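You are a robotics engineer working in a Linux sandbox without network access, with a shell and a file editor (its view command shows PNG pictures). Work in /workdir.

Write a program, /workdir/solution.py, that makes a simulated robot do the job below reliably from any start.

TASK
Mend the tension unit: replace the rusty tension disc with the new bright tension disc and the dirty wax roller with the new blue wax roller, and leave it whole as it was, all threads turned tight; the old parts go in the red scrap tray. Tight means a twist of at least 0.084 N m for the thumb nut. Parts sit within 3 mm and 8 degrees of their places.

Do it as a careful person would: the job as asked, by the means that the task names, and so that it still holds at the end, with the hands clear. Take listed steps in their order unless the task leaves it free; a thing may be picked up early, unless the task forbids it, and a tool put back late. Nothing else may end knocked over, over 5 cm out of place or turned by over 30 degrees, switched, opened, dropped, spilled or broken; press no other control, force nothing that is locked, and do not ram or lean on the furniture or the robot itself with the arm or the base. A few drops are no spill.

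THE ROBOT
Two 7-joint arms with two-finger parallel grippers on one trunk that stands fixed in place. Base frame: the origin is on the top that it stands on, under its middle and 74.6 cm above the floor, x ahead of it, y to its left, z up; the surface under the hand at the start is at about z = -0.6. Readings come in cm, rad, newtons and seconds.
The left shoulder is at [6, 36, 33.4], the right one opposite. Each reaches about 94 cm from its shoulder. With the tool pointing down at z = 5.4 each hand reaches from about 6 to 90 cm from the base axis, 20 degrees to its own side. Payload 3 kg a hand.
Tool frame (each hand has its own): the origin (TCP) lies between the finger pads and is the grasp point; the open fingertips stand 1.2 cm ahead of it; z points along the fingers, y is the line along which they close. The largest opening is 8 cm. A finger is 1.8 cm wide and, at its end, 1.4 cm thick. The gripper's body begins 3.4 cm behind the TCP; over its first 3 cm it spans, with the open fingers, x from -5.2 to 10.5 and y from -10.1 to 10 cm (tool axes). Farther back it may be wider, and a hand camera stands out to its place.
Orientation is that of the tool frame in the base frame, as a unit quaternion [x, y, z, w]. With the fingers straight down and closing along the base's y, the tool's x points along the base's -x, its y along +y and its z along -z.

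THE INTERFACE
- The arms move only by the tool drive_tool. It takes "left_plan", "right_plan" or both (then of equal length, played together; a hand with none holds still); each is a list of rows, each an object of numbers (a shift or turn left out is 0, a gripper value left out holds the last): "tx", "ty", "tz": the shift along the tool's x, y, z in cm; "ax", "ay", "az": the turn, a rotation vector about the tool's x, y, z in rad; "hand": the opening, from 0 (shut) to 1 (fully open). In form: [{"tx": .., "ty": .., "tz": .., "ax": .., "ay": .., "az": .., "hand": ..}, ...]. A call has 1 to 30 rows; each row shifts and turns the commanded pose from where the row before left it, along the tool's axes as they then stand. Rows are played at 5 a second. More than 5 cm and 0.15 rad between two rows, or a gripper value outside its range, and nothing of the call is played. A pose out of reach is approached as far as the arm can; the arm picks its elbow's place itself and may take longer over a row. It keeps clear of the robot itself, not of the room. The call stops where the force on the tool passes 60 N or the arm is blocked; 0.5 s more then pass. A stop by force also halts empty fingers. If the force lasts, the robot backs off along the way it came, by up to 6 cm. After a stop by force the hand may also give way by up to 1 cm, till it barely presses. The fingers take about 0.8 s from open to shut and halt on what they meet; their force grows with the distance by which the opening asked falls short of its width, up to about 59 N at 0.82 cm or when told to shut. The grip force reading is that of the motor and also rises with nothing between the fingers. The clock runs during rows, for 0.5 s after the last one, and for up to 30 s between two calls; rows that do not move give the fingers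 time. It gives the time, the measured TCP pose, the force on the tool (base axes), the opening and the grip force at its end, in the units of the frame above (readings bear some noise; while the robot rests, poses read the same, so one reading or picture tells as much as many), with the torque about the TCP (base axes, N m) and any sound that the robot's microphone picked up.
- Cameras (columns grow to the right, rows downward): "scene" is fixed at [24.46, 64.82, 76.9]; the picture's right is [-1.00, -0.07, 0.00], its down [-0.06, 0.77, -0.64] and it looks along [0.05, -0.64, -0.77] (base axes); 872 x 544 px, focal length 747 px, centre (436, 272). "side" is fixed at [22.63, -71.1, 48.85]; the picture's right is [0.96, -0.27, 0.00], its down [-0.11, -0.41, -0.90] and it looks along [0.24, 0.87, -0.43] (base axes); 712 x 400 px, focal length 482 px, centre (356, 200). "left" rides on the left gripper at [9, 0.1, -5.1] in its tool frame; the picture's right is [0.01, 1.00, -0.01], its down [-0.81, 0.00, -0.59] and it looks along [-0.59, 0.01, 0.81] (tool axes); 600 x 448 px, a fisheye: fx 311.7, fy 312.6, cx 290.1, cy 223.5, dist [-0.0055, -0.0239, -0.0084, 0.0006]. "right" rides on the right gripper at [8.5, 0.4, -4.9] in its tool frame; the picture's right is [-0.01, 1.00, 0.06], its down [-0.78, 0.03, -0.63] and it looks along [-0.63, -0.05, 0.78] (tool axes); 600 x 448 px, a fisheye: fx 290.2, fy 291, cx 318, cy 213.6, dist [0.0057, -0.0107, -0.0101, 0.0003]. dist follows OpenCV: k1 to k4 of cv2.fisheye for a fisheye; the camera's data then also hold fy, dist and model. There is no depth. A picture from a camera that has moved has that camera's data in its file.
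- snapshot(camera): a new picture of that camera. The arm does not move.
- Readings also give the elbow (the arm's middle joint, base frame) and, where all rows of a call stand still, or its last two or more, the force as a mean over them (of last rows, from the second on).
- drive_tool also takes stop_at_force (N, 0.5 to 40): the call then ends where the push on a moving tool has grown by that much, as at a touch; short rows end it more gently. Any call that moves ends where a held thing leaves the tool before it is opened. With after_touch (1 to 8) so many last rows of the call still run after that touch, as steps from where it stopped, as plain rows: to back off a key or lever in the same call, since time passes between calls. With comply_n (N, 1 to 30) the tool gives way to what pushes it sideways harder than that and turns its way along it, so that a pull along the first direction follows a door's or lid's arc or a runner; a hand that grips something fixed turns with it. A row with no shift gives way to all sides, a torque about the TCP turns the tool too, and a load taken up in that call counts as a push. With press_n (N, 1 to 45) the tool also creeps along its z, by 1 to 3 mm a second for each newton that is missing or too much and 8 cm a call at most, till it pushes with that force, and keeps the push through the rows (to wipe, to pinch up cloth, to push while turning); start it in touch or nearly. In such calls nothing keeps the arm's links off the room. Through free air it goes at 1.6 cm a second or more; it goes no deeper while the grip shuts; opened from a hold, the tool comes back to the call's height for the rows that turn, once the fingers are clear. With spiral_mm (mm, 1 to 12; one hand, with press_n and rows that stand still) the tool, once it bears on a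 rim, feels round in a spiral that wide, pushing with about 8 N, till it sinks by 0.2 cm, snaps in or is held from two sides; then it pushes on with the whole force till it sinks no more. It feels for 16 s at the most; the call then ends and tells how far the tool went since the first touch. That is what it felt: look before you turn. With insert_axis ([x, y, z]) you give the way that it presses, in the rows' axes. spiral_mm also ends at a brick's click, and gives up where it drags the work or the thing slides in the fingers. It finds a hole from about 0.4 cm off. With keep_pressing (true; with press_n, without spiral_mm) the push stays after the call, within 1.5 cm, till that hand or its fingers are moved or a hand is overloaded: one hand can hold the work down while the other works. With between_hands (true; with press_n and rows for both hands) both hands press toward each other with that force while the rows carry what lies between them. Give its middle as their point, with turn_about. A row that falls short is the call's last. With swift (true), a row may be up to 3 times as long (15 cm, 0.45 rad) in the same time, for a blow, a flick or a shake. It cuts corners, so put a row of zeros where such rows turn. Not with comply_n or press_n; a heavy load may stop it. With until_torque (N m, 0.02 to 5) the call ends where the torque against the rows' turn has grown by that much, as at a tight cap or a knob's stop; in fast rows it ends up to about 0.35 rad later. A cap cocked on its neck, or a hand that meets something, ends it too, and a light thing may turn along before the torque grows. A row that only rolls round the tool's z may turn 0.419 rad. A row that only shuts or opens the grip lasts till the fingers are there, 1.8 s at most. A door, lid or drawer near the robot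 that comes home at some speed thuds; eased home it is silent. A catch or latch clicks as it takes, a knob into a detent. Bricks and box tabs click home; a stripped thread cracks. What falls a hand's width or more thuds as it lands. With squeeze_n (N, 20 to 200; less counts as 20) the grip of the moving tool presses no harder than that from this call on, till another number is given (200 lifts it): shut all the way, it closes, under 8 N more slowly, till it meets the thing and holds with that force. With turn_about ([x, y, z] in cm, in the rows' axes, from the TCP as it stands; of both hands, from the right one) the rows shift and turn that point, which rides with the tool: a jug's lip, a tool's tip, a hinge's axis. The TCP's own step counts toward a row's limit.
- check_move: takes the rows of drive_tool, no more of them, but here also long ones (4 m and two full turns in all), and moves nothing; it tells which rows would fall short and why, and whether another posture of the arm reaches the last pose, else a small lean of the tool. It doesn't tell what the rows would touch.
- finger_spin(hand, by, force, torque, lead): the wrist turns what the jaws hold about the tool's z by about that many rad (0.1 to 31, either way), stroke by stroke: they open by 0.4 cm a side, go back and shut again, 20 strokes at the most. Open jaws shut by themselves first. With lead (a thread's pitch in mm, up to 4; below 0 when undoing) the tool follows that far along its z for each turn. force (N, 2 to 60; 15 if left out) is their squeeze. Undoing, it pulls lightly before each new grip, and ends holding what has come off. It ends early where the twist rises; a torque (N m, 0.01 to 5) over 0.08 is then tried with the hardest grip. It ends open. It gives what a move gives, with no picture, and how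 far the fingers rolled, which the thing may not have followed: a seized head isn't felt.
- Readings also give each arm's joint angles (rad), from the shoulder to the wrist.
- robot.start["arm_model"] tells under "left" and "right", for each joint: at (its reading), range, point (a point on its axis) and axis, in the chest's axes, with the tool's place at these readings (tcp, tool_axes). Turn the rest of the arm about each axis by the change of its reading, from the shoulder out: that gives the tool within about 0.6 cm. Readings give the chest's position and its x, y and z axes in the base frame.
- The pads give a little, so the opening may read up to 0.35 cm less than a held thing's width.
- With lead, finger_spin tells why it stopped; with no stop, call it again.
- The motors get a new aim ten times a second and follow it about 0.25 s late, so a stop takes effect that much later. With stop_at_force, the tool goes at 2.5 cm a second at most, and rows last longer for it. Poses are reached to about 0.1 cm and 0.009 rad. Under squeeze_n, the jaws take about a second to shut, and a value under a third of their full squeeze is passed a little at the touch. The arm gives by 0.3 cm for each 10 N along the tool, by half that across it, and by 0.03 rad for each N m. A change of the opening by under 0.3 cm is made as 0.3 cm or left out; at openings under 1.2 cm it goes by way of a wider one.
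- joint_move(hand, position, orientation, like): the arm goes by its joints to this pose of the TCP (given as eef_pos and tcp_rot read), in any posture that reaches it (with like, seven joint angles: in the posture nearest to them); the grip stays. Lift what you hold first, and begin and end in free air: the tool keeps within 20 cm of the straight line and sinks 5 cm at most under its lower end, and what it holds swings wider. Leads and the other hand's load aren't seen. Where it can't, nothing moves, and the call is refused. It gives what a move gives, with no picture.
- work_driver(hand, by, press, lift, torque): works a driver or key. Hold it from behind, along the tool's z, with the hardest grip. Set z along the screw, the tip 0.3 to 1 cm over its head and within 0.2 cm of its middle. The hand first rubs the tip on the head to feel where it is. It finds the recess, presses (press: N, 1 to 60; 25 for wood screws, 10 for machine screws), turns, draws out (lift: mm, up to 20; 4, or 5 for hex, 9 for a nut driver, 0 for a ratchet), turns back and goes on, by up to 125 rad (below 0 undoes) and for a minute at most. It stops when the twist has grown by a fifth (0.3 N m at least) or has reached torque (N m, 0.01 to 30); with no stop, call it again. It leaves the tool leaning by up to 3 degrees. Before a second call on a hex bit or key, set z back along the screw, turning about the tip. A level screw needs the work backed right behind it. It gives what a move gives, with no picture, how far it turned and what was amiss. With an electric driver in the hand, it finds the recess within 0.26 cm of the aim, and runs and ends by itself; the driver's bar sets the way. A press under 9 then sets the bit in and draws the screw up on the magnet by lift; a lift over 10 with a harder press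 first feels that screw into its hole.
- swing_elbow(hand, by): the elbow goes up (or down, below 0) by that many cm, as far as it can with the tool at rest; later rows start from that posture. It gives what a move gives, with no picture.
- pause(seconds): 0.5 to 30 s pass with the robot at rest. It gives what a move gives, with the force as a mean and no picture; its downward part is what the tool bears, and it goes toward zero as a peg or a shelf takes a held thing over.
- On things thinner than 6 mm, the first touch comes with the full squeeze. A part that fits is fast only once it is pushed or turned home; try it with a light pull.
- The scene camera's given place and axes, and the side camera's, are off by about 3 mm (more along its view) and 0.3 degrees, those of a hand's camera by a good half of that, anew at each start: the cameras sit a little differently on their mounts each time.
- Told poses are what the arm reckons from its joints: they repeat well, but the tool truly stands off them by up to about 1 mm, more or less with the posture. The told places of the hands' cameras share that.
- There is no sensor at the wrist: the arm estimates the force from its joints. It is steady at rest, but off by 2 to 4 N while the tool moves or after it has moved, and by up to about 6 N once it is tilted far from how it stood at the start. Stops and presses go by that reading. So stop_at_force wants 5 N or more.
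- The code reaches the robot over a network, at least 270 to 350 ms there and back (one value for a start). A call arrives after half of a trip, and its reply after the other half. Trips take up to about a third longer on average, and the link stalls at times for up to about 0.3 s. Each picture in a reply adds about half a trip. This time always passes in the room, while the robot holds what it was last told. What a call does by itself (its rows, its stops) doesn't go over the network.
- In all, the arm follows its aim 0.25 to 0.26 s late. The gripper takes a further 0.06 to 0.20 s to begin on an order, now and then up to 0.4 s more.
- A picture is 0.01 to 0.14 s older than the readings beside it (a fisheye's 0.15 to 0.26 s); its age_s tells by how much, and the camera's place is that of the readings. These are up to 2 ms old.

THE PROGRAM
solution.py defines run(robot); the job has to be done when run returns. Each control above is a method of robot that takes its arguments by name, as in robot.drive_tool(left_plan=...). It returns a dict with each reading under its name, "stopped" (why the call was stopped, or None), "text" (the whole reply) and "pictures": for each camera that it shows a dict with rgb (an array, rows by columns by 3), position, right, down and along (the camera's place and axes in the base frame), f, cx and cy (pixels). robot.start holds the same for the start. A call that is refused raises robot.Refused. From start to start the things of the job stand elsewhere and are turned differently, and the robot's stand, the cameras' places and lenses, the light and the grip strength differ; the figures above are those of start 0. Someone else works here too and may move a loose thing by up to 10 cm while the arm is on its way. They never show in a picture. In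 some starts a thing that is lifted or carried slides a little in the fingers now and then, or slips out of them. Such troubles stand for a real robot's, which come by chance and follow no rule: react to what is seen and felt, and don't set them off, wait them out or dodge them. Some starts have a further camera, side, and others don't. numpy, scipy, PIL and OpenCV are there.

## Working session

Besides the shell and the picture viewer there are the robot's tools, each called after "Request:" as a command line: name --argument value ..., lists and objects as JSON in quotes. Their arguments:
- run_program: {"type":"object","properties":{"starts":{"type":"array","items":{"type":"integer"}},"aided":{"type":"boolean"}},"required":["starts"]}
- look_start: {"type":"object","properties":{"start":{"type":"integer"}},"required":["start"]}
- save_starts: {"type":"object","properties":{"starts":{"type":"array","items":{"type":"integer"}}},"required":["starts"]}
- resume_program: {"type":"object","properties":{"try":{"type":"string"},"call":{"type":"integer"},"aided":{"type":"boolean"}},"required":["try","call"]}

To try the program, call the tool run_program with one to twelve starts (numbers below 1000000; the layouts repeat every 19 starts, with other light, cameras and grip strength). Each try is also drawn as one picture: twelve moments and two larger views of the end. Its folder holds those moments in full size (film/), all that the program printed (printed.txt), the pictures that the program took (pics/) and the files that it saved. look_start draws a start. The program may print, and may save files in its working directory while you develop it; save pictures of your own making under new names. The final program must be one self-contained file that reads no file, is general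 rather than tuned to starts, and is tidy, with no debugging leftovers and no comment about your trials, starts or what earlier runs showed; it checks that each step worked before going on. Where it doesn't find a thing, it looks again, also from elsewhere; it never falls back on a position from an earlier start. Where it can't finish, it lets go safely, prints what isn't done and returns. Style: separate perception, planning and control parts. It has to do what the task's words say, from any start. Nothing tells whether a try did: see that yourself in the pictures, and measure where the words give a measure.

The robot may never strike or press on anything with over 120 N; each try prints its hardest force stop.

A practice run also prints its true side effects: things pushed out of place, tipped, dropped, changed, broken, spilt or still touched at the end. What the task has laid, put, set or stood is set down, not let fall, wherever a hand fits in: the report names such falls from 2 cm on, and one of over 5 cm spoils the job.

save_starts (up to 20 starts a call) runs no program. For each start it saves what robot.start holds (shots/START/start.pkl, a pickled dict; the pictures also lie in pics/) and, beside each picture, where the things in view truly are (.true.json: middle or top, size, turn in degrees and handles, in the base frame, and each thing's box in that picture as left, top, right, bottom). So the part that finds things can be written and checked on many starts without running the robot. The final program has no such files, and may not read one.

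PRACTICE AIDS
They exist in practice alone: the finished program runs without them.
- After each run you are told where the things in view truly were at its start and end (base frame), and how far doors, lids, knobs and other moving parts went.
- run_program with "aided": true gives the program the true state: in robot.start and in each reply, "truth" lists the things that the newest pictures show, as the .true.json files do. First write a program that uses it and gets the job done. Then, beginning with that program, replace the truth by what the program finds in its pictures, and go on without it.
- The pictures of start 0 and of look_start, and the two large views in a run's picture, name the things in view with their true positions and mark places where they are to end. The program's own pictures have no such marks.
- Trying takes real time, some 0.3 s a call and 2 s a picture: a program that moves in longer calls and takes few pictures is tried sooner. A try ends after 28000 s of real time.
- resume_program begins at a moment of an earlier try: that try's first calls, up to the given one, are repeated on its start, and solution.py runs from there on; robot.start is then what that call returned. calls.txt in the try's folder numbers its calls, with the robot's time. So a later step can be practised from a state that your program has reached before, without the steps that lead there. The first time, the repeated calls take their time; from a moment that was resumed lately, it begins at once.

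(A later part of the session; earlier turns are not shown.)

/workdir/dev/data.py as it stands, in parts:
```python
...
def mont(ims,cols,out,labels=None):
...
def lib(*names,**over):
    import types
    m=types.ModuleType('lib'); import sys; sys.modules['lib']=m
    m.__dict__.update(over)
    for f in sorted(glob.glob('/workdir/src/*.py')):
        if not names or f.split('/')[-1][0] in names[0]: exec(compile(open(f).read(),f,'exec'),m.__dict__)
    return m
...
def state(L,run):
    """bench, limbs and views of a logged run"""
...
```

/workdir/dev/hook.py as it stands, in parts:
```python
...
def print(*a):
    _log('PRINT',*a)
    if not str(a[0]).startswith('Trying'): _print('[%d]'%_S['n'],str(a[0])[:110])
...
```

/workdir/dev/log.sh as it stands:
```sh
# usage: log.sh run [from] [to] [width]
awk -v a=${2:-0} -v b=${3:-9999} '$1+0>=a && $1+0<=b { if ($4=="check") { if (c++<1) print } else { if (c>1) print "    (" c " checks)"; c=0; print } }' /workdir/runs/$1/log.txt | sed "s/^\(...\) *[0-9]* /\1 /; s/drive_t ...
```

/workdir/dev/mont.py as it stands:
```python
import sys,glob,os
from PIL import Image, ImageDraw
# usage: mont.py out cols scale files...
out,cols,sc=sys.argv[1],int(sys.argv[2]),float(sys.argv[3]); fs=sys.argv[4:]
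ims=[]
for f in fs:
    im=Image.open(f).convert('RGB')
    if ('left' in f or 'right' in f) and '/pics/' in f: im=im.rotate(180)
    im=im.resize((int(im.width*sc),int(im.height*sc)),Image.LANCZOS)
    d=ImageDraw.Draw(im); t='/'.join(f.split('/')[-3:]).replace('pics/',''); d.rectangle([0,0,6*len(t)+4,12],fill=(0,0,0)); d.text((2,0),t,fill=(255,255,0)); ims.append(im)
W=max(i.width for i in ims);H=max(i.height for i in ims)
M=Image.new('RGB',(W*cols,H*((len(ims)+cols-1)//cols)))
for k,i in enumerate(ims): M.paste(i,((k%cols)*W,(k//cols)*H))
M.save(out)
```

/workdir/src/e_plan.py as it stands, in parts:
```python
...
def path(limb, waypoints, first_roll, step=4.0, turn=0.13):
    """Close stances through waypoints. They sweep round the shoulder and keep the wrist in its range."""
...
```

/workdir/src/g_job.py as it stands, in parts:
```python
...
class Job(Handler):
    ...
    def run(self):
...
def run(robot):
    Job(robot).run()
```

```bash
cd /workdir && ls -la /tmp/c1.pkl /tmp/c2.pkl; cat > dev/t_cand2.py <<'E'
import pickle,numpy as np
D=pickle.load(open('/tmp/c1.pkl','rb'))+pickle.load(open('/tmp/c2.pkl','rb'))
print(len(D))
def pts(c): return c[1]/(c[0]-0.2) if abs(c[0]-0.2)>1e-3 else 0
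crit={'evid':lambda c:c[1],'score':lambda c:c[0]}
for b in (0.25,0.3,0.35,0.4):
    crit['b%.2f'%b]=lambda c,b=b:(c[0]-b)*abs(pts(c))
    crit['sq%.2f'%b]=lambda c,b=b:(c[0]-b)*np.sqrt(abs(pts(c)))
crit['sq0.2']=lambda c:(c[0]-0.2)*np.sqrt(abs(pts(c)))
for k,f in list(crit.items()):
    crit[k+'+foot']=lambda c,f=f:f(c)*(1 if c[2]>-0.35 else 0.5)
for k,f in crit.items():
    bad=[(r,n,p[:6],t) for r,n,p,t,C in D if any(c[5] for c in C) and not max(C,key=f)[5]]
    print(k,len(bad),bad[:6])
print('none ok',[(r,n,p[:6],t) for r,n,p,t,C in D if not any(c[5] for c in C)])
for r,n,p,t,C in D:
    ok=[c for c in C if c[5]]; no=[c for c in C if not c[5]]
    f=lambda c:'q%.2f e%3.0f foot%5.2f t%3.0f'%c[:4]
    if ok and no:
        a,b=max(ok),max(no)
        if a[0]-b[0]<0.12 or max(c[1] for c in ok)<1.1*max(c[1] for c in no): print(r,n,p[:6],t,'|',f(a),'|',f(b),'|',f(max(no,key=lambda c:c[1])))
E
python dev/t_cand2.py
```

```text
-rw-r--r-- 1 agent agent 23764 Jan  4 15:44 /tmp/c1.pkl
-rw-r--r-- 1 agent agent 22379 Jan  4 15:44 /tmp/c2.pkl
89
evid 8 [('036_start47', 137, 'bright', 180), ('036_start47', 147, 'bright', 180), ('036_start47', 216, 'bright', 180), ('036_start47', 227, 'bright', 180), ('029_start35', 266, 'retain', 0), ('029_start35', 273, 'retain', 0)]
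score 25 [('036_start21', 352, 'retain', 0), ('036_start29', 404, 'retain', 0), ('036_start29', 444, 'rusty ', 0), ('036_start41', 294, 'retain', 0), ('036_start41', 339, 'rusty ', 0), ('036_start43', 340, 'retain', 0)]
b0.25 3 [('036_start47', 227, 'bright', 180), ('029_start35', 266, 'retain', 0), ('029_start35', 273, 'retain', 0)]
sq0.25 2 [('029_start35', 266, 'retain', 0), ('029_start35', 273, 'retain', 0)]
b0.30 2 [('029_start35', 266, 'retain', 0), ('029_start35', 273, 'retain', 0)]
sq0.30 2 [('029_start35', 266, 'retain', 0), ('029_start35', 273, 'retain', 0)]
b0.35 2 [('029_start35', 266, 'retain', 0), ('029_start35', 273, 'retain', 0)]
sq0.35 2 [('029_start35', 266, 'retain', 0), ('029_start35', 273, 'retain', 0)]
b0.40 2 [('029_start35', 266, 'retain', 0), ('029_start35', 273, 'retain', 0)]
sq0.40 2 [('029_start35', 266, 'retain', 0), ('029_start35', 273, 'retain', 0)]
sq0.2 2 [('029_start35', 266, 'retain', 0), ('029_start35', 273, 'retain', 0)]
evid+foot 4 [('036_start47', 137, 'bright', 180), ('029_start35', 266, 'retain', 0), ('028_start27', 675, 'retain', 0), ('028_start27', 696, 'retain', 0)]
score+foot 12 [('036_start29', 444, 'rusty ', 0), ('036_start41', 339, 'rusty ', 0), ('036_start43', 378, 'rusty ', 0), ('036_start44', 373, 'rusty ', 0), ('036_start46', 380, 'rusty ', 0), ('036_start48', 555, 'rusty ', 0)]
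b0.25+foot 1 [('029_start35', 266, 'retain', 0)]
sq0.25+foot 1 [('029_start35', 266, 'retain', 0)]
b0.30+foot 1 [('029_start35', 266, 'retain', 0)]
sq0.30+foot 1 [('029_start35', 266, 'retain', 0)]
b0.35+foot 1 [('029_start35', 266, 'retain', 0)]
sq0.35+foot 1 [('029_start35', 266, 'retain', 0)]
b0.40+foot 1 [('029_start35', 266, 'retain', 0)]
sq0.40+foot 1 [('029_start35', 266, 'retain', 0)]
sq0.2+foot 1 [('029_start35', 266, 'retain', 0)]
none ok []
036_start21 111 bright 0 | q0.64 e 73 foot-0.06 t  1 | q0.53 e 32 foot 0.35 t174 | q0.53 e 32 foot 0.35 t174
036_start21 352 retain 0 | q0.80 e 27 foot-0.04 t  3 | q0.83 e 24 foot-0.43 t 15 | q0.59 e 26 foot-0.07 t179
036_start21 388 rusty  0 | q0.65 e 74 foot 0.50 t  1 | q0.64 e 37 foot 0.07 t170 | q0.64 e 37 foot 0.07 t170
036_start29 112 bright 0 | q0.64 e 74 foot-0.01 t  2 | q0.52 e 31 foot-0.29 t175 | q0.52 e 31 foot-0.29 t175
036_start29 404 retain 0 | q0.80 e 27 foot-0.17 t  3 | q0.83 e 24 foot-0.48 t 14 | q0.59 e 25 foot-0.26 t176
036_start29 444 rusty  0 | q0.63 e 71 foot 0.34 t  1 | q0.65 e 38 foot 0.17 t173 | q0.65 e 38 foot 0.17 t173
036_start41 111 bright 0 | q0.57 e 61 foot-0.03 t  2 | q0.56 e 35 foot-1.48 t153 | q0.48 e 49 foot-1.23 t 23
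036_start41 294 retain 0 | q0.78 e 26 foot-0.20 t  7 | q0.79 e 23 foot-0.40 t 16 | q0.70 e 25 foot-0.88 t 49
036_start41 339 rusty  0 | q0.61 e 68 foot 0.38 t  2 | q0.62 e 38 foot 0.49 t177 | q0.62 e 38 foot 0.49 t177
036_start43 340 retain 0 | q0.80 e 26 foot-0.13 t  4 | q0.81 e 23 foot-0.38 t 15 | q0.81 e 24 foot-0.37 t 15
036_start43 378 rusty  0 | q0.61 e 68 foot 0.24 t  1 | q0.63 e 37 foot-0.17 t169 | q0.63 e 37 foot-0.17 t169
036_start44 329 retain 0 | q0.83 e 27 foot-0.17 t  4 | q0.85 e 25 foot-0.51 t 16 | q0.60 e 26 foot-0.20 t177
036_start44 373 rusty  0 | q0.61 e 69 foot 0.29 t  1 | q0.62 e 37 foot 0.38 t177 | q0.62 e 37 foot 0.38 t177
036_start45 111 bright 0 | q0.63 e 72 foot-0.09 t  2 | q0.53 e 33 foot-0.82 t169 | q0.53 e 33 foot-0.82 t169
036_start46 114 bright 0 | q0.59 e 66 foot 0.05 t  1 | q0.60 e 38 foot-1.19 t168 | q0.60 e 38 foot-1.19 t168
036_start46 340 retain 0 | q0.76 e 24 foot-0.35 t  9 | q0.77 e 22 foot-0.37 t 14 | q0.55 e 23 foot-0.24 t177
036_start46 380 rusty  0 | q0.60 e 67 foot 0.28 t  2 | q0.60 e 35 foot-0.04 t170 | q0.60 e 36 foot 0.39 t177
036_start47 115 bright 0 | q0.68 e 80 foot-0.22 t  2 | q0.60 e 34 foot-1.08 t173 | q0.60 e 34 foot-1.08 t173
036_start47 137 bright 180 | q0.68 e 47 foot-0.39 t175 | q0.47 e 47 foot-0.98 t  2 | q0.47 e 47 foot-0.98 t  2
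036_start47 147 bright 180 | q0.68 e 47 foot-0.35 t176 | q0.48 e 48 foot-0.97 t  2 | q0.48 e 48 foot-0.97 t  2
036_start47 216 bright 180 | q0.70 e 45 foot-0.13 t179 | q0.49 e 49 foot-0.84 t 22 | q0.49 e 49 foot-0.84 t 22
036_start47 227 bright 180 | q0.68 e 43 foot-0.09 t178 | q0.49 e 50 foot-0.83 t 22 | q0.49 e 50 foot-0.83 t 22
036_start48 515 retain 0 | q0.81 e 27 foot-0.12 t  3 | q0.83 e 24 foot-0.44 t 15 | q0.59 e 25 foot-0.17 t177
036_start48 555 rusty  0 | q0.59 e 65 foot 0.44 t  1 | q0.59 e 34 foot 0.12 t170 | q0.59 e 34 foot 0.40 t175
029_start27 77 bright 180 | q0.74 e 51 foot-0.30 t177 | q0.48 e 50 foot-1.22 t  7 | q0.48 e 50 foot-1.22 t  7
029_start27 207 retain 0 | q0.84 e 25 foot-0.38 t 13 | q0.61 e 27 foot-0.10 t178 | q0.61 e 27 foot-0.10 t178
029_start27 326 retain 0 | q0.84 e 25 foot-0.40 t 12 | q0.62 e 27 foot-0.09 t178 | q0.62 e 27 foot-0.09 t178
029_start35 165 retain 180 | q0.84 e 41 foot-0.14 t177 | q0.82 e 27 foot-0.08 t  3 | q0.82 e 27 foot-0.08 t  3
029_start35 266 retain 0 | q0.78 e 23 foot 0.10 t  4 | q0.85 e 25 foot-0.31 t 14 | q0.85 e 25 foot-0.31 t 14
029_start35 273 retain 0 | q0.78 e 23 foot 0.01 t  8 | q0.85 e 25 foot-0.39 t 14 | q0.85 e 25 foot-0.39 t 14
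032_start21 111 bright 0 | q0.64 e 74 foot-0.07 t  1 | q0.52 e 32 foot 0.35 t174 | q0.52 e 32 foot 0.35 t174
032_start21 259 retain 0 | q0.82 e 27 foot-0.13 t  3 | q0.83 e 25 foot-0.57 t 19 | q0.60 e 26 foot-0.14 t178
032_start23 138 bright 0 | q0.64 e 73 foot-0.08 t  2 | q0.53 e 32 foot-0.26 t174 | q0.53 e 32 foot-0.26 t174
032_start23 344 retain 0 | q0.82 e 27 foot-0.06 t  4 | q0.83 e 25 foot-0.39 t 14 | q0.60 e 26 foot-0.09 t177
032_start23 384 rusty  0 | q0.62 e 70 foot 0.42 t  1 | q0.63 e 37 foot 0.04 t169 | q0.63 e 38 foot 0.58 t177
032_start29 102 rusty  0 | q0.62 e 70 foot-0.36 t  6 | q0.64 e 38 foot-0.34 t170 | q0.64 e 38 foot-0.34 t170
032_start29 133 bright 0 | q0.66 e 76 foot 0.01 t  2 | q0.54 e 33 foot-0.21 t175 | q0.54 e 33 foot-0.21 t175
032_start30 110 rusty  0 | q0.64 e 73 foot-0.28 t  0 | q0.64 e 38 foot 0.05 t176 | q0.63 e 40 foot 0.28 t177
032_start34 320 retain 0 | q0.82 e 27 foot-0.07 t  4 | q0.82 e 24 foot-0.36 t 13 | q0.61 e 26 foot-0.09 t177
032_start34 358 rusty  0 | q0.61 e 69 foot 0.40 t  1 | q0.65 e 39 foot 0.07 t171 | q0.65 e 39 foot 0.07 t171
032_start39 124 bright 0 | q0.61 e 70 foot 0.99 t  1 | q0.50 e 27 foot 0.91 t177 | q0.50 e 27 foot 0.91 t177
032_start39 357 retain 0 | q0.83 e 28 foot-0.17 t  4 | q0.84 e 25 foot-0.49 t 14 | q0.62 e 28 foot-0.20 t177
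032_start39 395 rusty  0 | q0.62 e 70 foot 0.37 t  1 | q0.64 e 38 foot-0.03 t169 | q0.64 e 38 foot-0.03 t169
032_start41 111 bright 0 | q0.56 e 60 foot-0.04 t  2 | q0.52 e 31 foot-1.46 t153 | q0.52 e 31 foot-1.46 t153
032_start42 318 retain 0 | q0.84 e 28 foot-0.15 t  4 | q0.83 e 24 foot-0.53 t 15 | q0.62 e 27 foot-0.18 t177
032_start42 356 rusty  0 | q0.64 e 74 foot 0.34 t  1 | q0.61 e 39 foot 0.62 t178 | q0.61 e 39 foot 0.62 t178
028_start27 39 bright 0 | q0.68 e 79 foot-0.05 t  1 | q0.62 e 40 foot-1.18 t170 | q0.62 e 40 foot-1.18 t170
028_start27 527 retain 0 | q0.86 e 26 foot-0.33 t 12 | q0.62 e 27 foot-0.08 t178 | q0.62 e 27 foot-0.08 t178
028_start27 675 retain 0 | q0.85 e 28 foot-0.12 t  2 | q0.65 e 29 foot-0.18 t178 | q0.64 e 29 foot-0.18 t178
028_start27 696 retain 0 | q0.84 e 25 foot-0.41 t 12 | q0.63 e 28 foot-0.14 t177 | q0.63 e 28 foot-0.14 t177
028_start27 799 retain 0 | q0.82 e 24 foot-0.16 t  4 | q0.82 e 24 foot-0.50 t 14 | q0.82 e 24 foot-0.50 t 14
028_start35 160 retain 180 | q0.81 e 40 foot-0.18 t177 | q0.77 e 25 foot-0.13 t  4 | q0.77 e 25 foot-0.13 t  4
028_start35 299 retain 180 | q0.84 e 42 foot-0.20 t178 | q0.82 e 27 foot-0.15 t  4 | q0.82 e 27 foot-0.15 t  4
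028_start35 323 retain 180 | q0.86 e 43 foot-0.15 t178 | q0.82 e 27 foot-0.09 t  3 | q0.82 e 27 foot-0.09 t  3
028_start35 345 retain 180 | q0.84 e 42 foot-0.10 t178 | q0.80 e 27 foot-0.06 t  3 | q0.80 e 27 foot-0.06 t  3
```

```bash
cd /workdir && cat dev/brief.sh; grep -n "thread_on thumb" runs/036_start*/log.txt | cut -c1-90; for r in 30 48 43; do echo == $r; awk '/> thread_on thumb/{c++} c>=1' runs/036_start$r/log.txt | awk '/> line_up/{d++} d>=1' | grep -v "snapshot" | head -24 | cut -c1-230; done
```

```text
sh /workdir/dev/log.sh $1 $2 $3 ${4:-175} | grep -v "^... \. [rl] {[0-9]*} .* w [78]\.[0-9]* q7" | grep -v "> inspect\|> thread_on\|> install\|pose_on_finger"
runs/036_start21/log.txt:249:229   618  > thread_on thumb nut
runs/036_start29/log.txt:220:201   606  > thread_on thumb nut
runs/036_start29/log.txt:278:253   721  > thread_on thumb nut
runs/036_start30/log.txt:186:171   553  > thread_on thumb nut
runs/036_start30/log.txt:243:223   668  > thread_on thumb nut
runs/036_start30/log.txt:282:255   734  > thread_on thumb nut
runs/036_start30/log.txt:287:259   739  > thread_on thumb nut
runs/036_start30/log.txt:351:319   886  > thread_on thumb nut
runs/036_start30/log.txt:408:371   997  > thread_on thumb nut
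runs/036_start30/log.txt:465:423  1101  > thread_on thumb nut
runs/036_start30/log.txt:522:475  1206  > thread_on thumb nut
runs/036_start30/log.txt:579:527  1310  > thread_on thumb nut
runs/036_start30/log.txt:636:579  1416  > thread_on thumb nut
runs/036_start41/log.txt:186:171   535  > thread_on thumb nut
runs/036_start43/log.txt:186:170   519  > thread_on thumb nut
runs/036_start44/log.txt:185:170   518  > thread_on thumb nut
runs/036_start45/log.txt:187:173   540  > thread_on thumb nut
runs/036_start46/log.txt:206:189   570  > thread_on thumb nut
runs/036_start48/log.txt:220:201   610  > thread_on thumb nut
runs/036_start48/log.txt:277:253   714  > thread_on thumb nut
runs/036_start48/log.txt:335:305   823  > thread_on thumb nut
runs/036_start48/log.txt:393:357   939  > thread_on thumb nut
== 30
188   590   > line_up right S([31.2  18.68  8.59] yaw1.05 z[-0.   -0.01])
189   591    . drive_tool r {'right_plan': 3} [31.18, 18.67, 10.92] F [1.0, 2.3, 1.5] Tz -0.23 w 2.67 q7 0.396  
190   591    = in_hand thumb nut was [ 0.05 -0.05  0.73] now P([ 0.05 -0.04  0.73] ax[-0.01  0.01 -1.  ] q0.53 e22) TRUE [0.   0.05 0.8 ] t1
191   595    . drive_tool r {'right_plan': 4} [31.26, 18.72, 10.28] F [1.5, 2.8, 0.9] Tz -0.02 w 2.67 q7 0.394  
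191   595   = line_up  S([31.21 18.66  8.6 ] yaw1.05 z[-0.01  0.01]) TRUE [31.2, 18.8, 9.4] t1 y-93.0 @191
192   597   . drive_tool r {'right_plan': 7, 'stop_at_force': 6.0} [31.23, 18.7, 9.85] F [0.3, 2.3, 1.6] Tz 0.12 w 2.67 q7 0.398 row 6: touch 
194   611   . drive_tool r {'right_plan': 5, 'press_n': 8, 'spiral_mm': 2} [31.19, 18.63, 9.59] F [-0.8, 1.5, 1.3] Tz 0.04 w 2.67 q7 0.396 row 5: it sank and bears again, or is held from two sides {'the right tool went since the f
195   612   > line_up right S([31.21 18.66  8.6 ] yaw1.05 z[-0.01  0.01])
196   614    . drive_tool r {'right_plan': 3} [31.2, 18.67, 10.99] F [1.0, 0.2, -0.4] Tz -0.19 w 2.67 q7 0.375  
197   614    = in_hand thumb nut was [ 0.05 -0.04  0.73] now P([ 0.05 -0.07  0.74] ax[ 0.    0.02 -1.  ] q0.55 e24) TRUE [0.   0.07 0.86] t1
198   617    . drive_tool r {'right_plan': 4} [31.24, 18.7, 10.29] F [0.5, 0.2, 1.4] Tz 0.01 w 2.67 q7 0.382  
198   617   = line_up  S([31.2  18.68  8.61] yaw1.05 z[-0.02  0.  ]) TRUE [31.2, 18.7, 9.4] t1 y-94.0 @198
199   620   . drive_tool r {'right_plan': 7, 'stop_at_force': 6.0} [31.17, 18.64, 9.59] F [0.6, 1.2, 3.3] Tz -0.06 w 2.67 q7 0.391 row 7: touch 
201   627   . drive_tool r {'right_plan': 5, 'press_n': 8, 'spiral_mm': 3} [31.18, 18.63, 9.6] F [0.4, 1.8, 3.4] Tz 0.01 w 2.67 q7 0.37 row 5: it sank and bears again, or is held from two sides {'the right tool went since the firs
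202   628   > line_up right S([31.2  18.68  8.61] yaw1.05 z[-0.02  0.  ])
203   630    . drive_tool r {'right_plan': 3} [31.23, 18.65, 11.01] F [0.0, 0.4, 0.8] Tz -0.12 w 2.67 q7 0.368  
204   630    = in_hand thumb nut was [ 0.05 -0.07  0.74] now P([ 0.05 -0.08  0.75] ax[-0.01  0.01 -1.  ] q0.56 e24) TRUE [-0.02  0.08  0.89] t1
205   633    . drive_tool r {'right_plan': 4} [31.21, 18.74, 10.24] F [-0.4, -0.2, 2.0] Tz 0.05 w 2.67 q7 0.386  
205   633   = line_up  S([31.18 18.68  8.62] yaw1.05 z[-0.01  0.01]) TRUE [31.1, 18.8, 9.4] t1 y-95.0 @205
206   635   . drive_tool r {'right_plan': 7, 'stop_at_force': 6.0} [31.22, 18.71, 9.84] F [-0.2, 0.2, 1.4] Tz -0.11 w 2.67 q7 0.389 row 5: touch 
208   642   . drive_tool r {'right_plan': 5, 'press_n': 8, 'spiral_mm': 5} [31.19, 18.61, 9.65] F [-1.3, 0.0, 1.9] Tz -0.01 w 2.67 q7 0.384 row 5: it sank and bears again, or is held from two sides {'the right tool went since the 
210   646   . drive_tool r {'right_plan': 5} [31.19, 18.63, 11.25] F [-1.2, 0.5, -0.3] Tz -0.03 w 2.67 q7 0.368  
211   647   . drive_tool r {'right_plan': 2} [31.18, 18.63, 12.4] F [-0.7, 1.9, -0.1] Tz -0.22 w 2.67 q7 0.358  
211   647   > lay_aside right
== 48
218   642   > line_up right S([25.94 17.28  8.  ] yaw1.31 z[-0.01  0.  ])
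219   644    . drive_tool r {'right_plan': 3} [25.96, 17.26, 10.28] F [-0.8, 1.5, -1.3] Tz 0.07 w 2.56 q7 0.335  
220   644    = in_hand thumb nut was [ 0.03 -0.    0.76] now P([ 0.03 -0.    0.76] ax[ 0.    0.02 -1.  ] q0.57 e25) TRUE [-0.05 -0.03  0.92] t1
221   647    . drive_tool r {'right_plan': 4} [25.95, 17.33, 9.6] F [-1.9, 0.7, 0.6] Tz 0.14 w 2.56 q7 0.34  
221   647   = line_up  S([25.95 17.28  8.  ] yaw1.31 z[-0.02  0.  ]) TRUE [25.9, 17.3, 8.8] t1 y90.0 @221
222   649   . drive_tool r {'right_plan': 7, 'stop_at_force': 6.0} [25.99, 17.26, 8.87] F [-0.8, 0.9, -0.1] Tz -0.06 w 2.56 q7 0.353 row 7: touch 
224   658   . drive_tool r {'right_plan': 5, 'press_n': 8, 'spiral_mm': 2} [25.99, 17.27, 8.87] F [-1.5, 1.5, -2.3] Tz -0.19 w 2.56 q7 0.36 row 5: it sank and bears again, or is held from two sides {'the right tool went since the 
225   660   > line_up right S([25.95 17.28  8.  ] yaw1.31 z[-0.02  0.  ])
226   661    . drive_tool r {'right_plan': 3} [25.9, 17.32, 10.34] F [-0.6, 2.1, -0.5] Tz 0.07 w 2.56 q7 0.326  
227   661    = in_hand thumb nut was [ 0.03 -0.    0.76] now P([ 0.03 -0.    0.78] ax[ 0.    0.03 -1.  ] q0.55 e23) TRUE [-0.    0.02  0.82] t0
228   665    . drive_tool r {'right_plan': 4} [26.05, 17.24, 9.7] F [0.1, -0.7, -0.6] Tz -0.03 w 2.56 q7 0.323  
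228   665   = line_up  S([25.96 17.28  8.02] yaw1.31 z[-0.03  0.01]) TRUE [26.0, 17.2, 8.8] t1 y91.0 @228
229   667   . drive_tool r {'right_plan': 7, 'stop_at_force': 6.0} [25.97, 17.27, 8.91] F [-0.9, 1.3, 0.3] Tz 0.07 w 2.56 q7 0.339 row 7: touch 
231   674   . drive_tool r {'right_plan': 5, 'press_n': 8, 'spiral_mm': 3} [25.96, 17.27, 8.91] F [-0.5, 1.5, 0.2] Tz 0.06 w 2.56 q7 0.346 row 5: it sank and bears again, or is held from two sides {'the right tool went since the f
232   676   > line_up right S([25.96 17.28  8.02] yaw1.31 z[-0.03  0.01])
233   677    . drive_tool r {'right_plan': 3} [26.01, 17.29, 10.34] F [0.8, 1.1, -1.3] Tz -0.23 w 2.56 q7 0.309  
234   677    = in_hand thumb nut was [ 0.03 -0.    0.78] now P([ 0.03 -0.01  0.81] ax[-0.01  0.02 -1.  ] q0.53 e22) TRUE [0.02 0.03 0.87] t1
235   681    . drive_tool r {'right_plan': 4} [25.98, 17.25, 9.64] F [0.5, -0.3, -2.6] Tz 0.01 w 2.56 q7 0.335  
235   681   = line_up  S([25.95 17.28  8.05] yaw1.31 z[-0.02  0.01]) TRUE [26.0, 17.3, 8.7] t0 y91.0 @235
236   683   . drive_tool r {'right_plan': 7, 'stop_at_force': 6.0} [25.99, 17.28, 8.91] F [1.0, 1.6, -1.5] Tz -0.07 w 2.56 q7 0.344 row 7: touch 
238   688   . drive_tool r {'right_plan': 5, 'press_n': 8, 'spiral_mm': 5} [25.98, 17.29, 8.91] F [0.9, 0.8, -0.8] Tz 0.04 w 2.56 q7 0.354 row 5: it sank and bears again, or is held from two sides {'the right tool went since the f
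240   692   . drive_tool r {'right_plan': 6} [25.95, 17.23, 10.65] F [0.6, -0.4, -0.2] Tz 0.14 w 2.56 q7 0.328  
241   693   . drive_tool r {'right_plan': 2} [25.94, 17.24, 11.81] F [-0.2, 0.9, 0.0] Tz -0.06 w 2.56 q7 0.312  
241   693   > lay_aside right
== 43
187   551   > line_up right S([34.87 16.08  8.28] yaw1.05 z[0.01 0.01])
188   553    . drive_tool r {'right_plan': 3} [34.86, 16.14, 10.66] F [-1.2, 0.5, -0.1] Tz 0.13 w 2.66 q7 0.141  
189   553    = in_hand thumb nut was [ 0.02 -0.03  0.97] now P([ 0.02 -0.03  0.96] ax[-0.01 -0.01 -1.  ] q0.58 e26) TRUE [ 0.02 -0.06  0.97] t1
190   555    . drive_tool r {'right_plan': 4} [34.89, 16.08, 9.95] F [0.4, 0.5, -0.5] Tz 0.09 w 2.66 q7 0.152  
190   555   = line_up  S([34.87 16.08  8.28] yaw1.05 z[0.01 0.01]) TRUE [34.9, 16.1, 9.0] t1 y-87.0 @190
191   557   . drive_tool r {'right_plan': 7, 'stop_at_force': 6.0} [34.94, 16.07, 9.0] F [-1.1, -0.3, -0.1] Tz 0.06 w 2.66 q7 0.157  
192   564   . drive_tool r {'right_plan': 5, 'press_n': 8, 'spiral_mm': 2} [34.87, 16.11, 8.92] F [-2.0, 0.6, -0.9] Tz 0.07 w 2.69 q7 0.18 row 5: it sank and bears again, or is held from two sides {'the right tool went since the f
194   566   . drive_tool r {'right_plan': 5, 'stop_at_force': 6.0} [34.87, 16.11, 8.92] F [-1.9, 0.2, -0.7] Tz 0.02 w 2.69 q7 0.182 row 3: touch 
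195   568  = thread_on  8.28 TRUE [34.9, 16.1, 7.9] t0 y-88.0 @195
195   568  > start_thread right
196   570   . drive_tool r {'right_plan': 6, 'press_n': 5} [34.9, 16.08, 8.88] F [-0.5, -2.0, 5.4] Tz 0.05 w 2.66 q7 0.97  
197   572   . drive_tool r {'right_plan': 11, 'stop_at_force': 11} [34.9, 16.07, 8.9] F [-0.3, 2.1, -1.3] Tz 0.03 w 2.66 q7 0.965 row 10: touch 
199   640  . finger_spin r {'by': 25, 'force': 20, 'lead': 1.2, 'torque': 0.35} [34.86, 16.02, 8.44] F [-0.9, 0.8, -0.4] Tz -0.04 w 4.22 q7 2.082  {'fingers rolled': 17.104, 'strokes': 6}
200   706  . finger_spin r {'by': 25, 'force': 20, 'lead': 1.2, 'torque': 0.35} [34.89, 16.08, 8.06] F [-0.4, -0.5, -2.5] Tz -0.03 w 4.22 q7 2.066  {'fingers rolled': 15.708, 'strokes': 6}
201   730  . finger_spin r {'by': 25, 'force': 20, 'lead': 1.2, 'torque': 0.35} [34.83, 16.14, 8.01] F [-0.2, 0.5, -2.1] Tz -0.12 w 4.26 q7 -0.52 the twist at the wrist rose to the torque asked for {'fingers rolled': 0.838, 'strok
202   744  . finger_spin r {'by': 3, 'force': 40, 'lead': 1.2, 'torque': 0.35} [34.85, 16.18, 7.99] F [0.8, -0.2, -1.8] Tz -0.11 w 4.06 q7 -0.442 the twist at the wrist rose to the torque asked for {'fingers rolled': 0.035, 'strok
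203   745  . drive_tool r {'right_plan': 2} [34.85, 16.18, 7.99] F [0.9, -0.1, -1.6] Tz -0.12 w 4.06 q7 -0.442  
204   747  . drive_tool r {'right_plan': 4} [34.82, 16.16, 11.9] F [0.5, 0.1, -2.8] Tz -0.04 w 4.06 q7 -0.456  
204   747  > check_seat thumb nut
204   747   > inspect_post thumb nut
206   749    . drive_tool r {'right_plan': 3} [35.07, 13.02, 11.91] F [-1.2, 0.6, -1.7] Tz -0.01 w 7.97 q7 -0.499  
209   753    . drive_tool r {'right_plan': 13} [32.06, 15.09, 11.85] F [0.8, -0.3, -2.5] Tz 0.0 w 7.97 q7 0.78  
210   753    = pose_on_post thumb nut P([34.88 16.04  7.28] ax[0.02 0.01 1.  ] q0.58 e26) TRUE [34.9, 16.1, 7.3] t0 y87.0 @210
210   753   = inspect_post  P([34.88 16.04  7.28] ax[0. 0. 1.] q0.58 e26) TRUE [34.9, 16.1, 7.3] t0 y87.0 @210
```

```bash
cd /workdir && grep -h "spiral_mm" runs/*/log.txt | sed -e 's/.*q7 [-0-9.]* //' -e 's/{.*//' | sort | uniq -c; sh dev/brief.sh 036_start45 240 330 200 | head -90
```

```text
     14  
     72 row 5: it sank and bears again, or is held from two sides 
      3 stopped in row 5 (right hand): it sank and bears again, or is held from two sides; the commanded pose is now the measured one 
240 . r {3 squeeze_n: 30} [33.61 7.48 5.71] F [-2.3 -0.2 0.8] Tz 0.11 w 4.25 q7 0.143 
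241 . r {12} [33.56 7.46 10.01] F [-1.6 0.9 -0.9] Tz -0.1 w 4.25 q7 0.096 
242 . r {3} [33.54 7.47 12.91] F [-0.9 -0.1 -1.7] Tz -0.09 w 4.25 q7 0.065 
242 > see_tray
244 . r {14} [36.44 -17.36 20.9] F [-0.9 2.0 0.7] Tz 0.24 w 4.25 q7 0.0 
246 = in_hand dirty wax roller was [ 0.05 -0. 0.71] now P([0.05 0.01 0.55] ax[-0.01 0. -1. ] q0.63 e46) TRUE [-0.05 -0.01 0.73] t25
248 . r {7} [32.0 -21.31 12.96] F [-2.1 0.8 -0.8] Tz 0.08 w 4.25 q7 -0.227 
249 = in_hand dirty wax roller was [0.05 0.01 0.55] now P([0.05 0.02 0.55] ax[-0.01 0.01 -1. ] q0.63 e46) TRUE [-0.04 0.04 0.75] t0
250 . r {5} [31.95 -21.3 5.21] F [-2.9 1.0 0.1] Tz 0.03 w 4.25 q7 0.382 
251 . r {12 saf: 6.0} [31.95 -21.37 2.35] F [-0.3 0.3 0.6] Tz 0.03 w 4.25 q7 0.602 
252 . r {14 saf: 6.0} [32.03 -21.34 1.72] F [-2.5 -0.4 1.9] Tz -0.03 w 4.25 q7 0.62 row 7: touch 
254 . r {2} [31.98 -21.37 1.72] F [-1.7 -0.4 1.1] Tz -0.08 w 5.36 q7 0.62 
255 . r {3} [32.03 -21.32 4.24] F [-1.8 -0.3 -0.6] Tz -0.12 w 5.36 q7 0.489 
257 . r {6} [32.0 -21.26 12.9] F [-0.8 0.6 -1.1] Tz -0.19 w 5.36 q7 -0.333 
258 . r {11} [35.93 -45.07 36.05] F [-1.8 1.2 -1.6] Tz -0.22 w 5.36 q7 -0.421 
261 = pose_at blue wax roller P([32.04 48.92 0.8 ] ax[-0.27 0.01 0.96] q0.76 e51) TRUE [32.1 48.9 1.2] t18 y-89.0 @261
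264 = pose_at blue wax roller P([32.03 48.91 1.02] ax[-0.21 0.04 0.98] q0.67 e42) TRUE [32.1 48.9 1.2] t18 y-89.0 @264
264 = inspect (P([32.03 48.91 1.13] ax[-0.21 0.04 0.98] q0.67 e42),(V261,V264)) TRUE [32.1 48.9 1.2] t18 y-89.0 @264
265 > reach_for left blue wax roller S([32.15 48.8 1.77] yaw-0.50 z[-0.17 0.17])
266 . l {13} [32.59 48.26 12.91] F [0.9 0.7 -0.2] Tz 0.16 w 5.7 q7 -0.244 
267 . l {17 saf: 10} [32.69 48.31 4.48] F [0.2 0.3 0.7] Tz 0.34 w 5.7 q7 -0.387 
269 . l {7 saf: 6.0} [32.38 48.73 2.53] F [0.0 0.7 1.4] Tz 0.2 w 5.7 q7 -0.419 
270 . l {6 saf: 6.0} [32.38 48.96 1.91] F [-0.6 0.9 0.9] Tz 0.39 w 5.7 q7 -0.428 
270 = reach_for P([32.17 49.01 1.28] ax[-0.29 0.03 0.96] q0.61 e38) TRUE [32.1 48.9 1.2] t18 y-89.0 @270
270 > take left blue wax roller
271 . l {3 squeeze_n: 30} [32.36 49.0 1.92] F [-0.7 1.0 1.1] Tz 0.38 w 4.28 q7 -0.443 
272 . l {7} [32.58 48.7 12.97] F [-0.6 1.4 -1.2] Tz 0.06 w 4.28 q7 -0.222 
272 > lay_aside left
273 = in_hand blue wax roller was [0.05 0. 0.66] now P([0.05 0.06 1.04] ax[ 0.49 -0.06 -0.87] q0.64 e33) TRUE [0. 0.01 0.67] t18
275 . l {30} [39.4 29.06 12.86] F [-0.6 0.9 -0.6] Tz 0.14 w 2.73 q7 -0.225 row 13: the held thing left the tool {heard: thud}
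276 PRINT Trying again: the blue wax roller slipped out of the fingers.
279 = pose_at blue wax roller P([39.02 26.99 0.05] ax[-0.08 0.02 1. ] q0.77 e43) TRUE [32.5 48.8 12.3] t18 y-89.0 @274
283 = pose_at blue wax roller P([38.98 26.97 0.85] ax[0.02 0.02 1. ] q0.52 e31) TRUE [32.5 48.8 12.3] t18 y-89.0 @274
283 = inspect (P([38.98 26.97 0.69] ax[ 0. -0. 1.] q0.52 e31),(V279,V283)) TRUE [32.5 48.8 12.3] t18 y-89.0 @274
284 > reach_for right blue wax roller S([38.98 26.97 1.35] yaw0.52 z[-0. 0.])
285 . r {7} [39.02 27.01 12.94] F [-2.0 0.9 -0.8] Tz -0.01 w 6.48 q7 0.895 
286 . r {18 saf: 10} [38.92 27.02 4.17] F [-0.6 1.8 1.5] Tz -0.02 w 5.67 q7 0.923 
287 PRINT Trying again: the blue wax roller is no longer where it was.
290 = pose_at blue wax roller P([39.11 27. 0.75] ax[-0.01 -0.04 1. ] q0.72 e41) TRUE [32.5 48.8 12.3] t18 y-89.0 @274
293 = pose_at blue wax roller P([39.09 26.97 0.6 ] ax[0.01 0.01 1. ] q0.69 e44) TRUE [32.5 48.8 12.3] t18 y-89.0 @274
293 = inspect (P([39.09 26.97 0.69] ax[-0. -0. 1.] q0.69 e44),(V290,V293)) TRUE [32.5 48.8 12.3] t18 y-89.0 @274
294 > reach_for right blue wax roller S([39.09 26.97 1.35] yaw0.52 z[0. 0.])
295 . r {21} [39.08 26.9 12.98] F [-2.5 1.0 0.0] Tz 0.1 w 6.48 q7 0.852 
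296 . r {18 saf: 10} [39.11 26.91 4.16] F [-2.3 0.7 0.7] Tz 0.2 w 5.7 q7 0.883 
297 PRINT Trying again: the blue wax roller is no longer where it was.
300 = pose_at blue wax roller P([39.09 27. 0.77] ax[-0. -0.06 1. ] q0.71 e41) TRUE [32.5 48.8 12.3] t18 y-89.0 @274
303 = pose_at blue wax roller P([39.08 26.98 0.63] ax[ 0.01 -0. 1. ] q0.70 e46) TRUE [32.5 48.8 12.3] t18 y-89.0 @274
303 = inspect (P([39.08 26.98 0.69] ax[ 0. -0. 1.] q0.70 e46),(V300,V303)) TRUE [32.5 48.8 12.3] t18 y-89.0 @274
304 > reach_for right blue wax roller S([39.08 26.98 1.35] yaw0.52 z[-0. 0.])
305 . r {21} [39.04 27.02 12.96] F [-1.4 0.6 -1.0] Tz -0.15 w 6.54 q7 0.84 
306 . r {18 saf: 10} [39.09 27.01 4.18] F [-0.3 1.9 0.7] Tz 0.14 w 5.7 q7 0.859 
307 PRINT Trying again: the blue wax roller is no longer where it was.
310 = pose_at blue wax roller P([39.1 27.04 0.77] ax[-0. -0.08 1. ] q0.72 e42) TRUE [32.5 48.8 12.3] t18 y-89.0 @274
313 = pose_at blue wax roller P([39.08 26.95 0.69] ax[0. 0.01 1. ] q0.68 e45) TRUE [32.5 48.8 12.3] t18 y-89.0 @274
313 = inspect (P([39.08 26.95 0.69] ax[-0. -0. 1.] q0.68 e45),(V310,V313)) TRUE [32.5 48.8 12.3] t18 y-89.0 @274
314 > reach_for right blue wax roller S([39.08 26.95 1.35] yaw0.52 z[0. 0.])
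315 . r {21} [39.07 26.98 12.96] F [-2.3 1.2 1.2] Tz -0.08 w 6.39 q7 0.796 
316 . r {18 saf: 10} [39.09 26.93 4.13] F [-1.7 1.3 0.1] Tz 0.23 w 5.7 q7 0.829 
317 PRINT Trying again: the blue wax roller is no longer where it was.
320 = pose_at blue wax roller P([39.1 26.96 0.77] ax[0.01 0.04 1. ] q0.72 e42) TRUE [32.5 48.8 12.3] t18 y-89.0 @274
323 = pose_at blue wax roller P([39.08 26.97 0.65] ax[0.01 0.01 1. ] q0.70 e45) TRUE [32.5 48.8 12.3] t18 y-89.0 @274
323 = inspect (P([39.08 26.97 0.69] ax[-0. -0. 1.] q0.70 e45),(V320,V323)) TRUE [32.5 48.8 12.3] t18 y-89.0 @274
324 > reach_for right blue wax roller S([39.08 26.97 1.35] yaw0.52 z[0. 0.])
325 . r {21} [39.11 27.0 12.98] F [-1.3 1.0 0.6] Tz 0.09 w 6.45 q7 0.771 
326 . r {18 saf: 10} [39.12 27.01 4.13] F [-2.2 1.3 0.7] Tz 0.33 w 5.74 q7 0.78 
327 PRINT Trying again: the blue wax roller is no longer where it was.
330 = pose_at blue wax roller P([39.09 26.94 0.75] ax[0.01 0.03 1. ] q0.72 e42) TRUE [32.5 48.8 12.3] t18 y-89.0 @274
```

```bash
cd /workdir && cat dev/data.py; cat > /tmp/v.py <<'E'
import sys; sys.path.insert(0,'/workdir/dev')
from data import *
L=lib(); b,limbs,V=state(L,'036_start45')
print(V[273].file if hasattr(V[273],'file') else '', V[287].file)
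import subprocess
subprocess.run(['python','dev/mont.py','v/t.png','2','1',V[273].file,V[287].file])
E
python /tmp/v.py
```

```text
import pickle, glob, numpy as np, json
def tour(s):
    f=glob.glob('/workdir/runs/01[01]_start%d/tour.pkl'%s)[0]
    return pickle.load(open(f,'rb'))
def start(s):
    return pickle.load(open('/workdir/shots/%d/start.pkl'%s,'rb'))
def mont(ims,cols,out,labels=None):
    from PIL import Image, ImageDraw
    ims=[Image.fromarray(np.ascontiguousarray(i)) for i in ims]
    W=max(i.width for i in ims);H=max(i.height for i in ims)
    M=Image.new('RGB',(W*cols,H*((len(ims)+cols-1)//cols)))
    d=ImageDraw.Draw(M)
    for k,i in enumerate(ims):
        x,y=(k%cols)*W,(k//cols)*H; M.paste(i,(x,y))
        if labels: t=str(labels[k]); d.rectangle([x,y,x+6*len(t)+4,y+12],fill=(0,0,0)); d.text((x+2,y),t,fill=(255,255,0))
    M.save(out)
def loadpic(f):
    from PIL import Image
    p=json.load(open(f.replace('.png','.json'))); p={k:(np.array(v) if isinstance(v,list) else v) for k,v in p.items()}
    p['rgb']=np.array(Image.open(f).convert('RGB')); return p
def lib(*names,**over):
    import types
    m=types.ModuleType('lib'); import sys; sys.modules['lib']=m
    m.__dict__.update(over)
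    for f in sorted(glob.glob('/workdir/src/*.py')):
        if not names or f.split('/')[-1][0] in names[0]: exec(compile(open(f).read(),f,'exec'),m.__dict__)
    return m
def views(L,s,hand,mount=None):
    from scipy.spatial.transform import Rotation as Rot
    d=tour(s); out=[]
    for l in d['log']:
        if l['hand']!=hand: continue
        r=l['read']; mount=mount or L.Mount(l['pic'],np.array(r[hand+'_eef_pos']),Rot.from_quat(r[hand+'_tcp_rot']).as_matrix()); v=L.View(l['pic'],mount,r[hand+'_gripper_width']); v.tag=l['tag']; out.append(v)
    [v.tones for v in out if v.tag=='survey']
    return out,d['truth']
def calib(L,s,h):
    """dot calibration, with the height tied to the truth"""
    from scipy import ndimage
    from scipy.optimize import least_squares
    V,T=views(L,s,h); top=np.r_[T['thumb nut']['centre'][:2],(T['thumb nut']['foot_top_z'][1]+T['thumb nut']['centre'][2]+0.585)/2]
    def dot(v,guess):
        for it in range(2):
            G=L.level_grid(guess,0.7,0.02); l=np.exp(v.tones_at(G)[...,2])
            m=ndimage.binary_fill_holes(L.largest_patch(l>(np.percentile(l,40)+np.percentile(l,94))/2)); guess=G[m].mean(0)
        return v.project(guess)
    W=[v for v in V if v.tag=='nut']; D=[dot(v,top) for v in W]; m=V[0].mount
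    def res(x):
        m.shift,m.turn=x[3:6],x[6:9]
        return np.concatenate([(v.project(x[:3])-d)/0.6 for v,d in zip(W,D)]+[x[3:6]/0.15,x[6:]/0.003,[(x[2]-top[2])/0.01]])
    r=least_squares(res,np.r_[top,np.zeros(6)],x_scale=[1]*6+[.03]*3); res(r.x)
    return V,T,r.x[:3]
def draw(L,part,pose,v,half=70,out=240):
    import cv2
    u,w=v.project(pose.middle); k=out/(2*half)
    M=np.array([[-k,0,out/2+k*u],[0,-k,out/2+k*w]])
    im=cv2.warpAffine(v.rgb,M,(out,out),flags=cv2.INTER_CUBIC).clip(0,255).astype(np.uint8)
    P,_=L.outline(part,pose,v)
    if len(P):
        for q in v.project(P)@M[:,:2].T+M[:,2]: cv2.circle(im,(int(q[0]*16),int(q[1]*16)),14,(255,0,255),-1,cv2.LINE_AA,4)
    return im
def profile_map(L,items,R,H):
    """items: (view, foot, scale); mean edge support on far, side and near arcs"""
    out=np.zeros((len(H),len(R),3))
    for v,foot,s in items:
        d=v.eye-foot; a0=np.arctan2(d[1],d[0])
        for k,A in enumerate((np.pi+np.linspace(-1.35,1.35,18),np.linspace(0,6.28,36),np.linspace(-1.25,1.25,18))):
            o=np.c_[np.cos(a0+A),np.sin(a0+A),0*A]; t=np.cross([0,0,1],o)
            for i,h in enumerate(H):
                P=(foot+s*(R[:,None,None]*o+[0,0,h])).reshape(-1,3); D=np.tile(t,(len(R),1))
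                px=v.project(P); n=L.unit(v.project(P+1e-3*D)-px)[:,::-1]*[1,-1]
                pl,st=L.edges_across(v,px,n,2,2)
                out[i,:,k]+=(st*np.exp(-(pl/0.6)**2/2)).max(1).reshape(len(R),-1).mean(1)
    return out/len(items)
def peaks(M,R,H,thr=0.3):
    from scipy import ndimage
    for k,n in enumerate(('far','all','near')):
        m=M[...,k]; I,J=np.nonzero((m==ndimage.maximum_filter(m,5))&(m>thr))
        print(n,sorted([(round(m[i,j],2).item(),round(R[j],2).item(),round(H[i],2).item()) for i,j in zip(I,J)],reverse=True)[:8])
def oldviews(L):
    V,T,top=calib(L,0,'left'); v0=V[0]; out={}
    for f in sorted(glob.glob('/workdir/runs/00[56]_start0/pics/*.png')):
        p=loadpic(f)
        out[int(f[-12:-9])]=L.View(p,v0.mount,5.0)
    return out,top
def state(L,run):
    """bench, limbs and views of a logged run"""
    d=pickle.load(open('/workdir/runs/%s/state.pkl'%run,'rb'))
    b=L.Bench(d['bench']['shoulders'])
    for k,v in d['bench'].items(): setattr(b,k,L.Block(**v) if isinstance(v,dict) and 'middle' in v else v)
    names={p.name:p for p in vars(L).values() if isinstance(p,L.Part)}
    b.parts={names[k]:L.Pose(**v) for k,v in d.get('parts',{}).items()}
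    limbs={h:L.Limb(**v) for h,v in d['limbs'].items()}
    mounts={}
    for h,v in d['mounts'].items():
        m=L.Mount.__new__(L.Mount); m.__dict__.update(v); mounts[h]=m
    files=sorted(f for f in glob.glob('/workdir/runs/%s/pics/*.png'%run) if not f.split('/')[-1].startswith('000'))
    class Views(dict):
        def __missing__(s,n):
            k=[r['n'] for r in d['rec']].index(n); r=d['rec'][k]
            v=L.View(loadpic(files[k]),mounts[r['hand']],r['opening'],r['loaded']); v.rec=r; v.file=files[k]; s[n]=v; return v
    V=Views(); V.rec=d['rec']
    return b,limbs,V
def rawviews(L,run):
    """views of a run by call number, with uncorrected mounts (needs no state.pkl)"""
    d='/workdir/runs/%s/'%run
    ns=[int(l.split()[0]) for l in open(d+'calls.txt') if 'snapshot' in l]
    files=sorted(f for f in glob.glob(d+'pics/*.png') if not f.split('/')[-1].startswith('000'))
    assert len(ns)==len(files),(len(ns),len(files))
    mounts={}
    for h in ('left','right'):
        p=loadpic(d+'pics/000_%s.png'%h); A=np.diag([-1.,1,-1])
        mounts[h]=L.Mount(p,p['position']-A@[8.7,0.2,-5.0],A)
    class Views(dict):
        def __missing__(s,n):
            f=files[ns.index(n)]; v=L.View(loadpic(f),mounts[f[:-4].split('_')[-1]],8.0); v.file=f; s[n]=v; return v
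    V=Views(); V.ns=ns
    for n in ns[:4]: V[n].tones
    return V
/workdir/runs/036_start45/pics/306_left.png /workdir/runs/036_start45/pics/321_right.png
```

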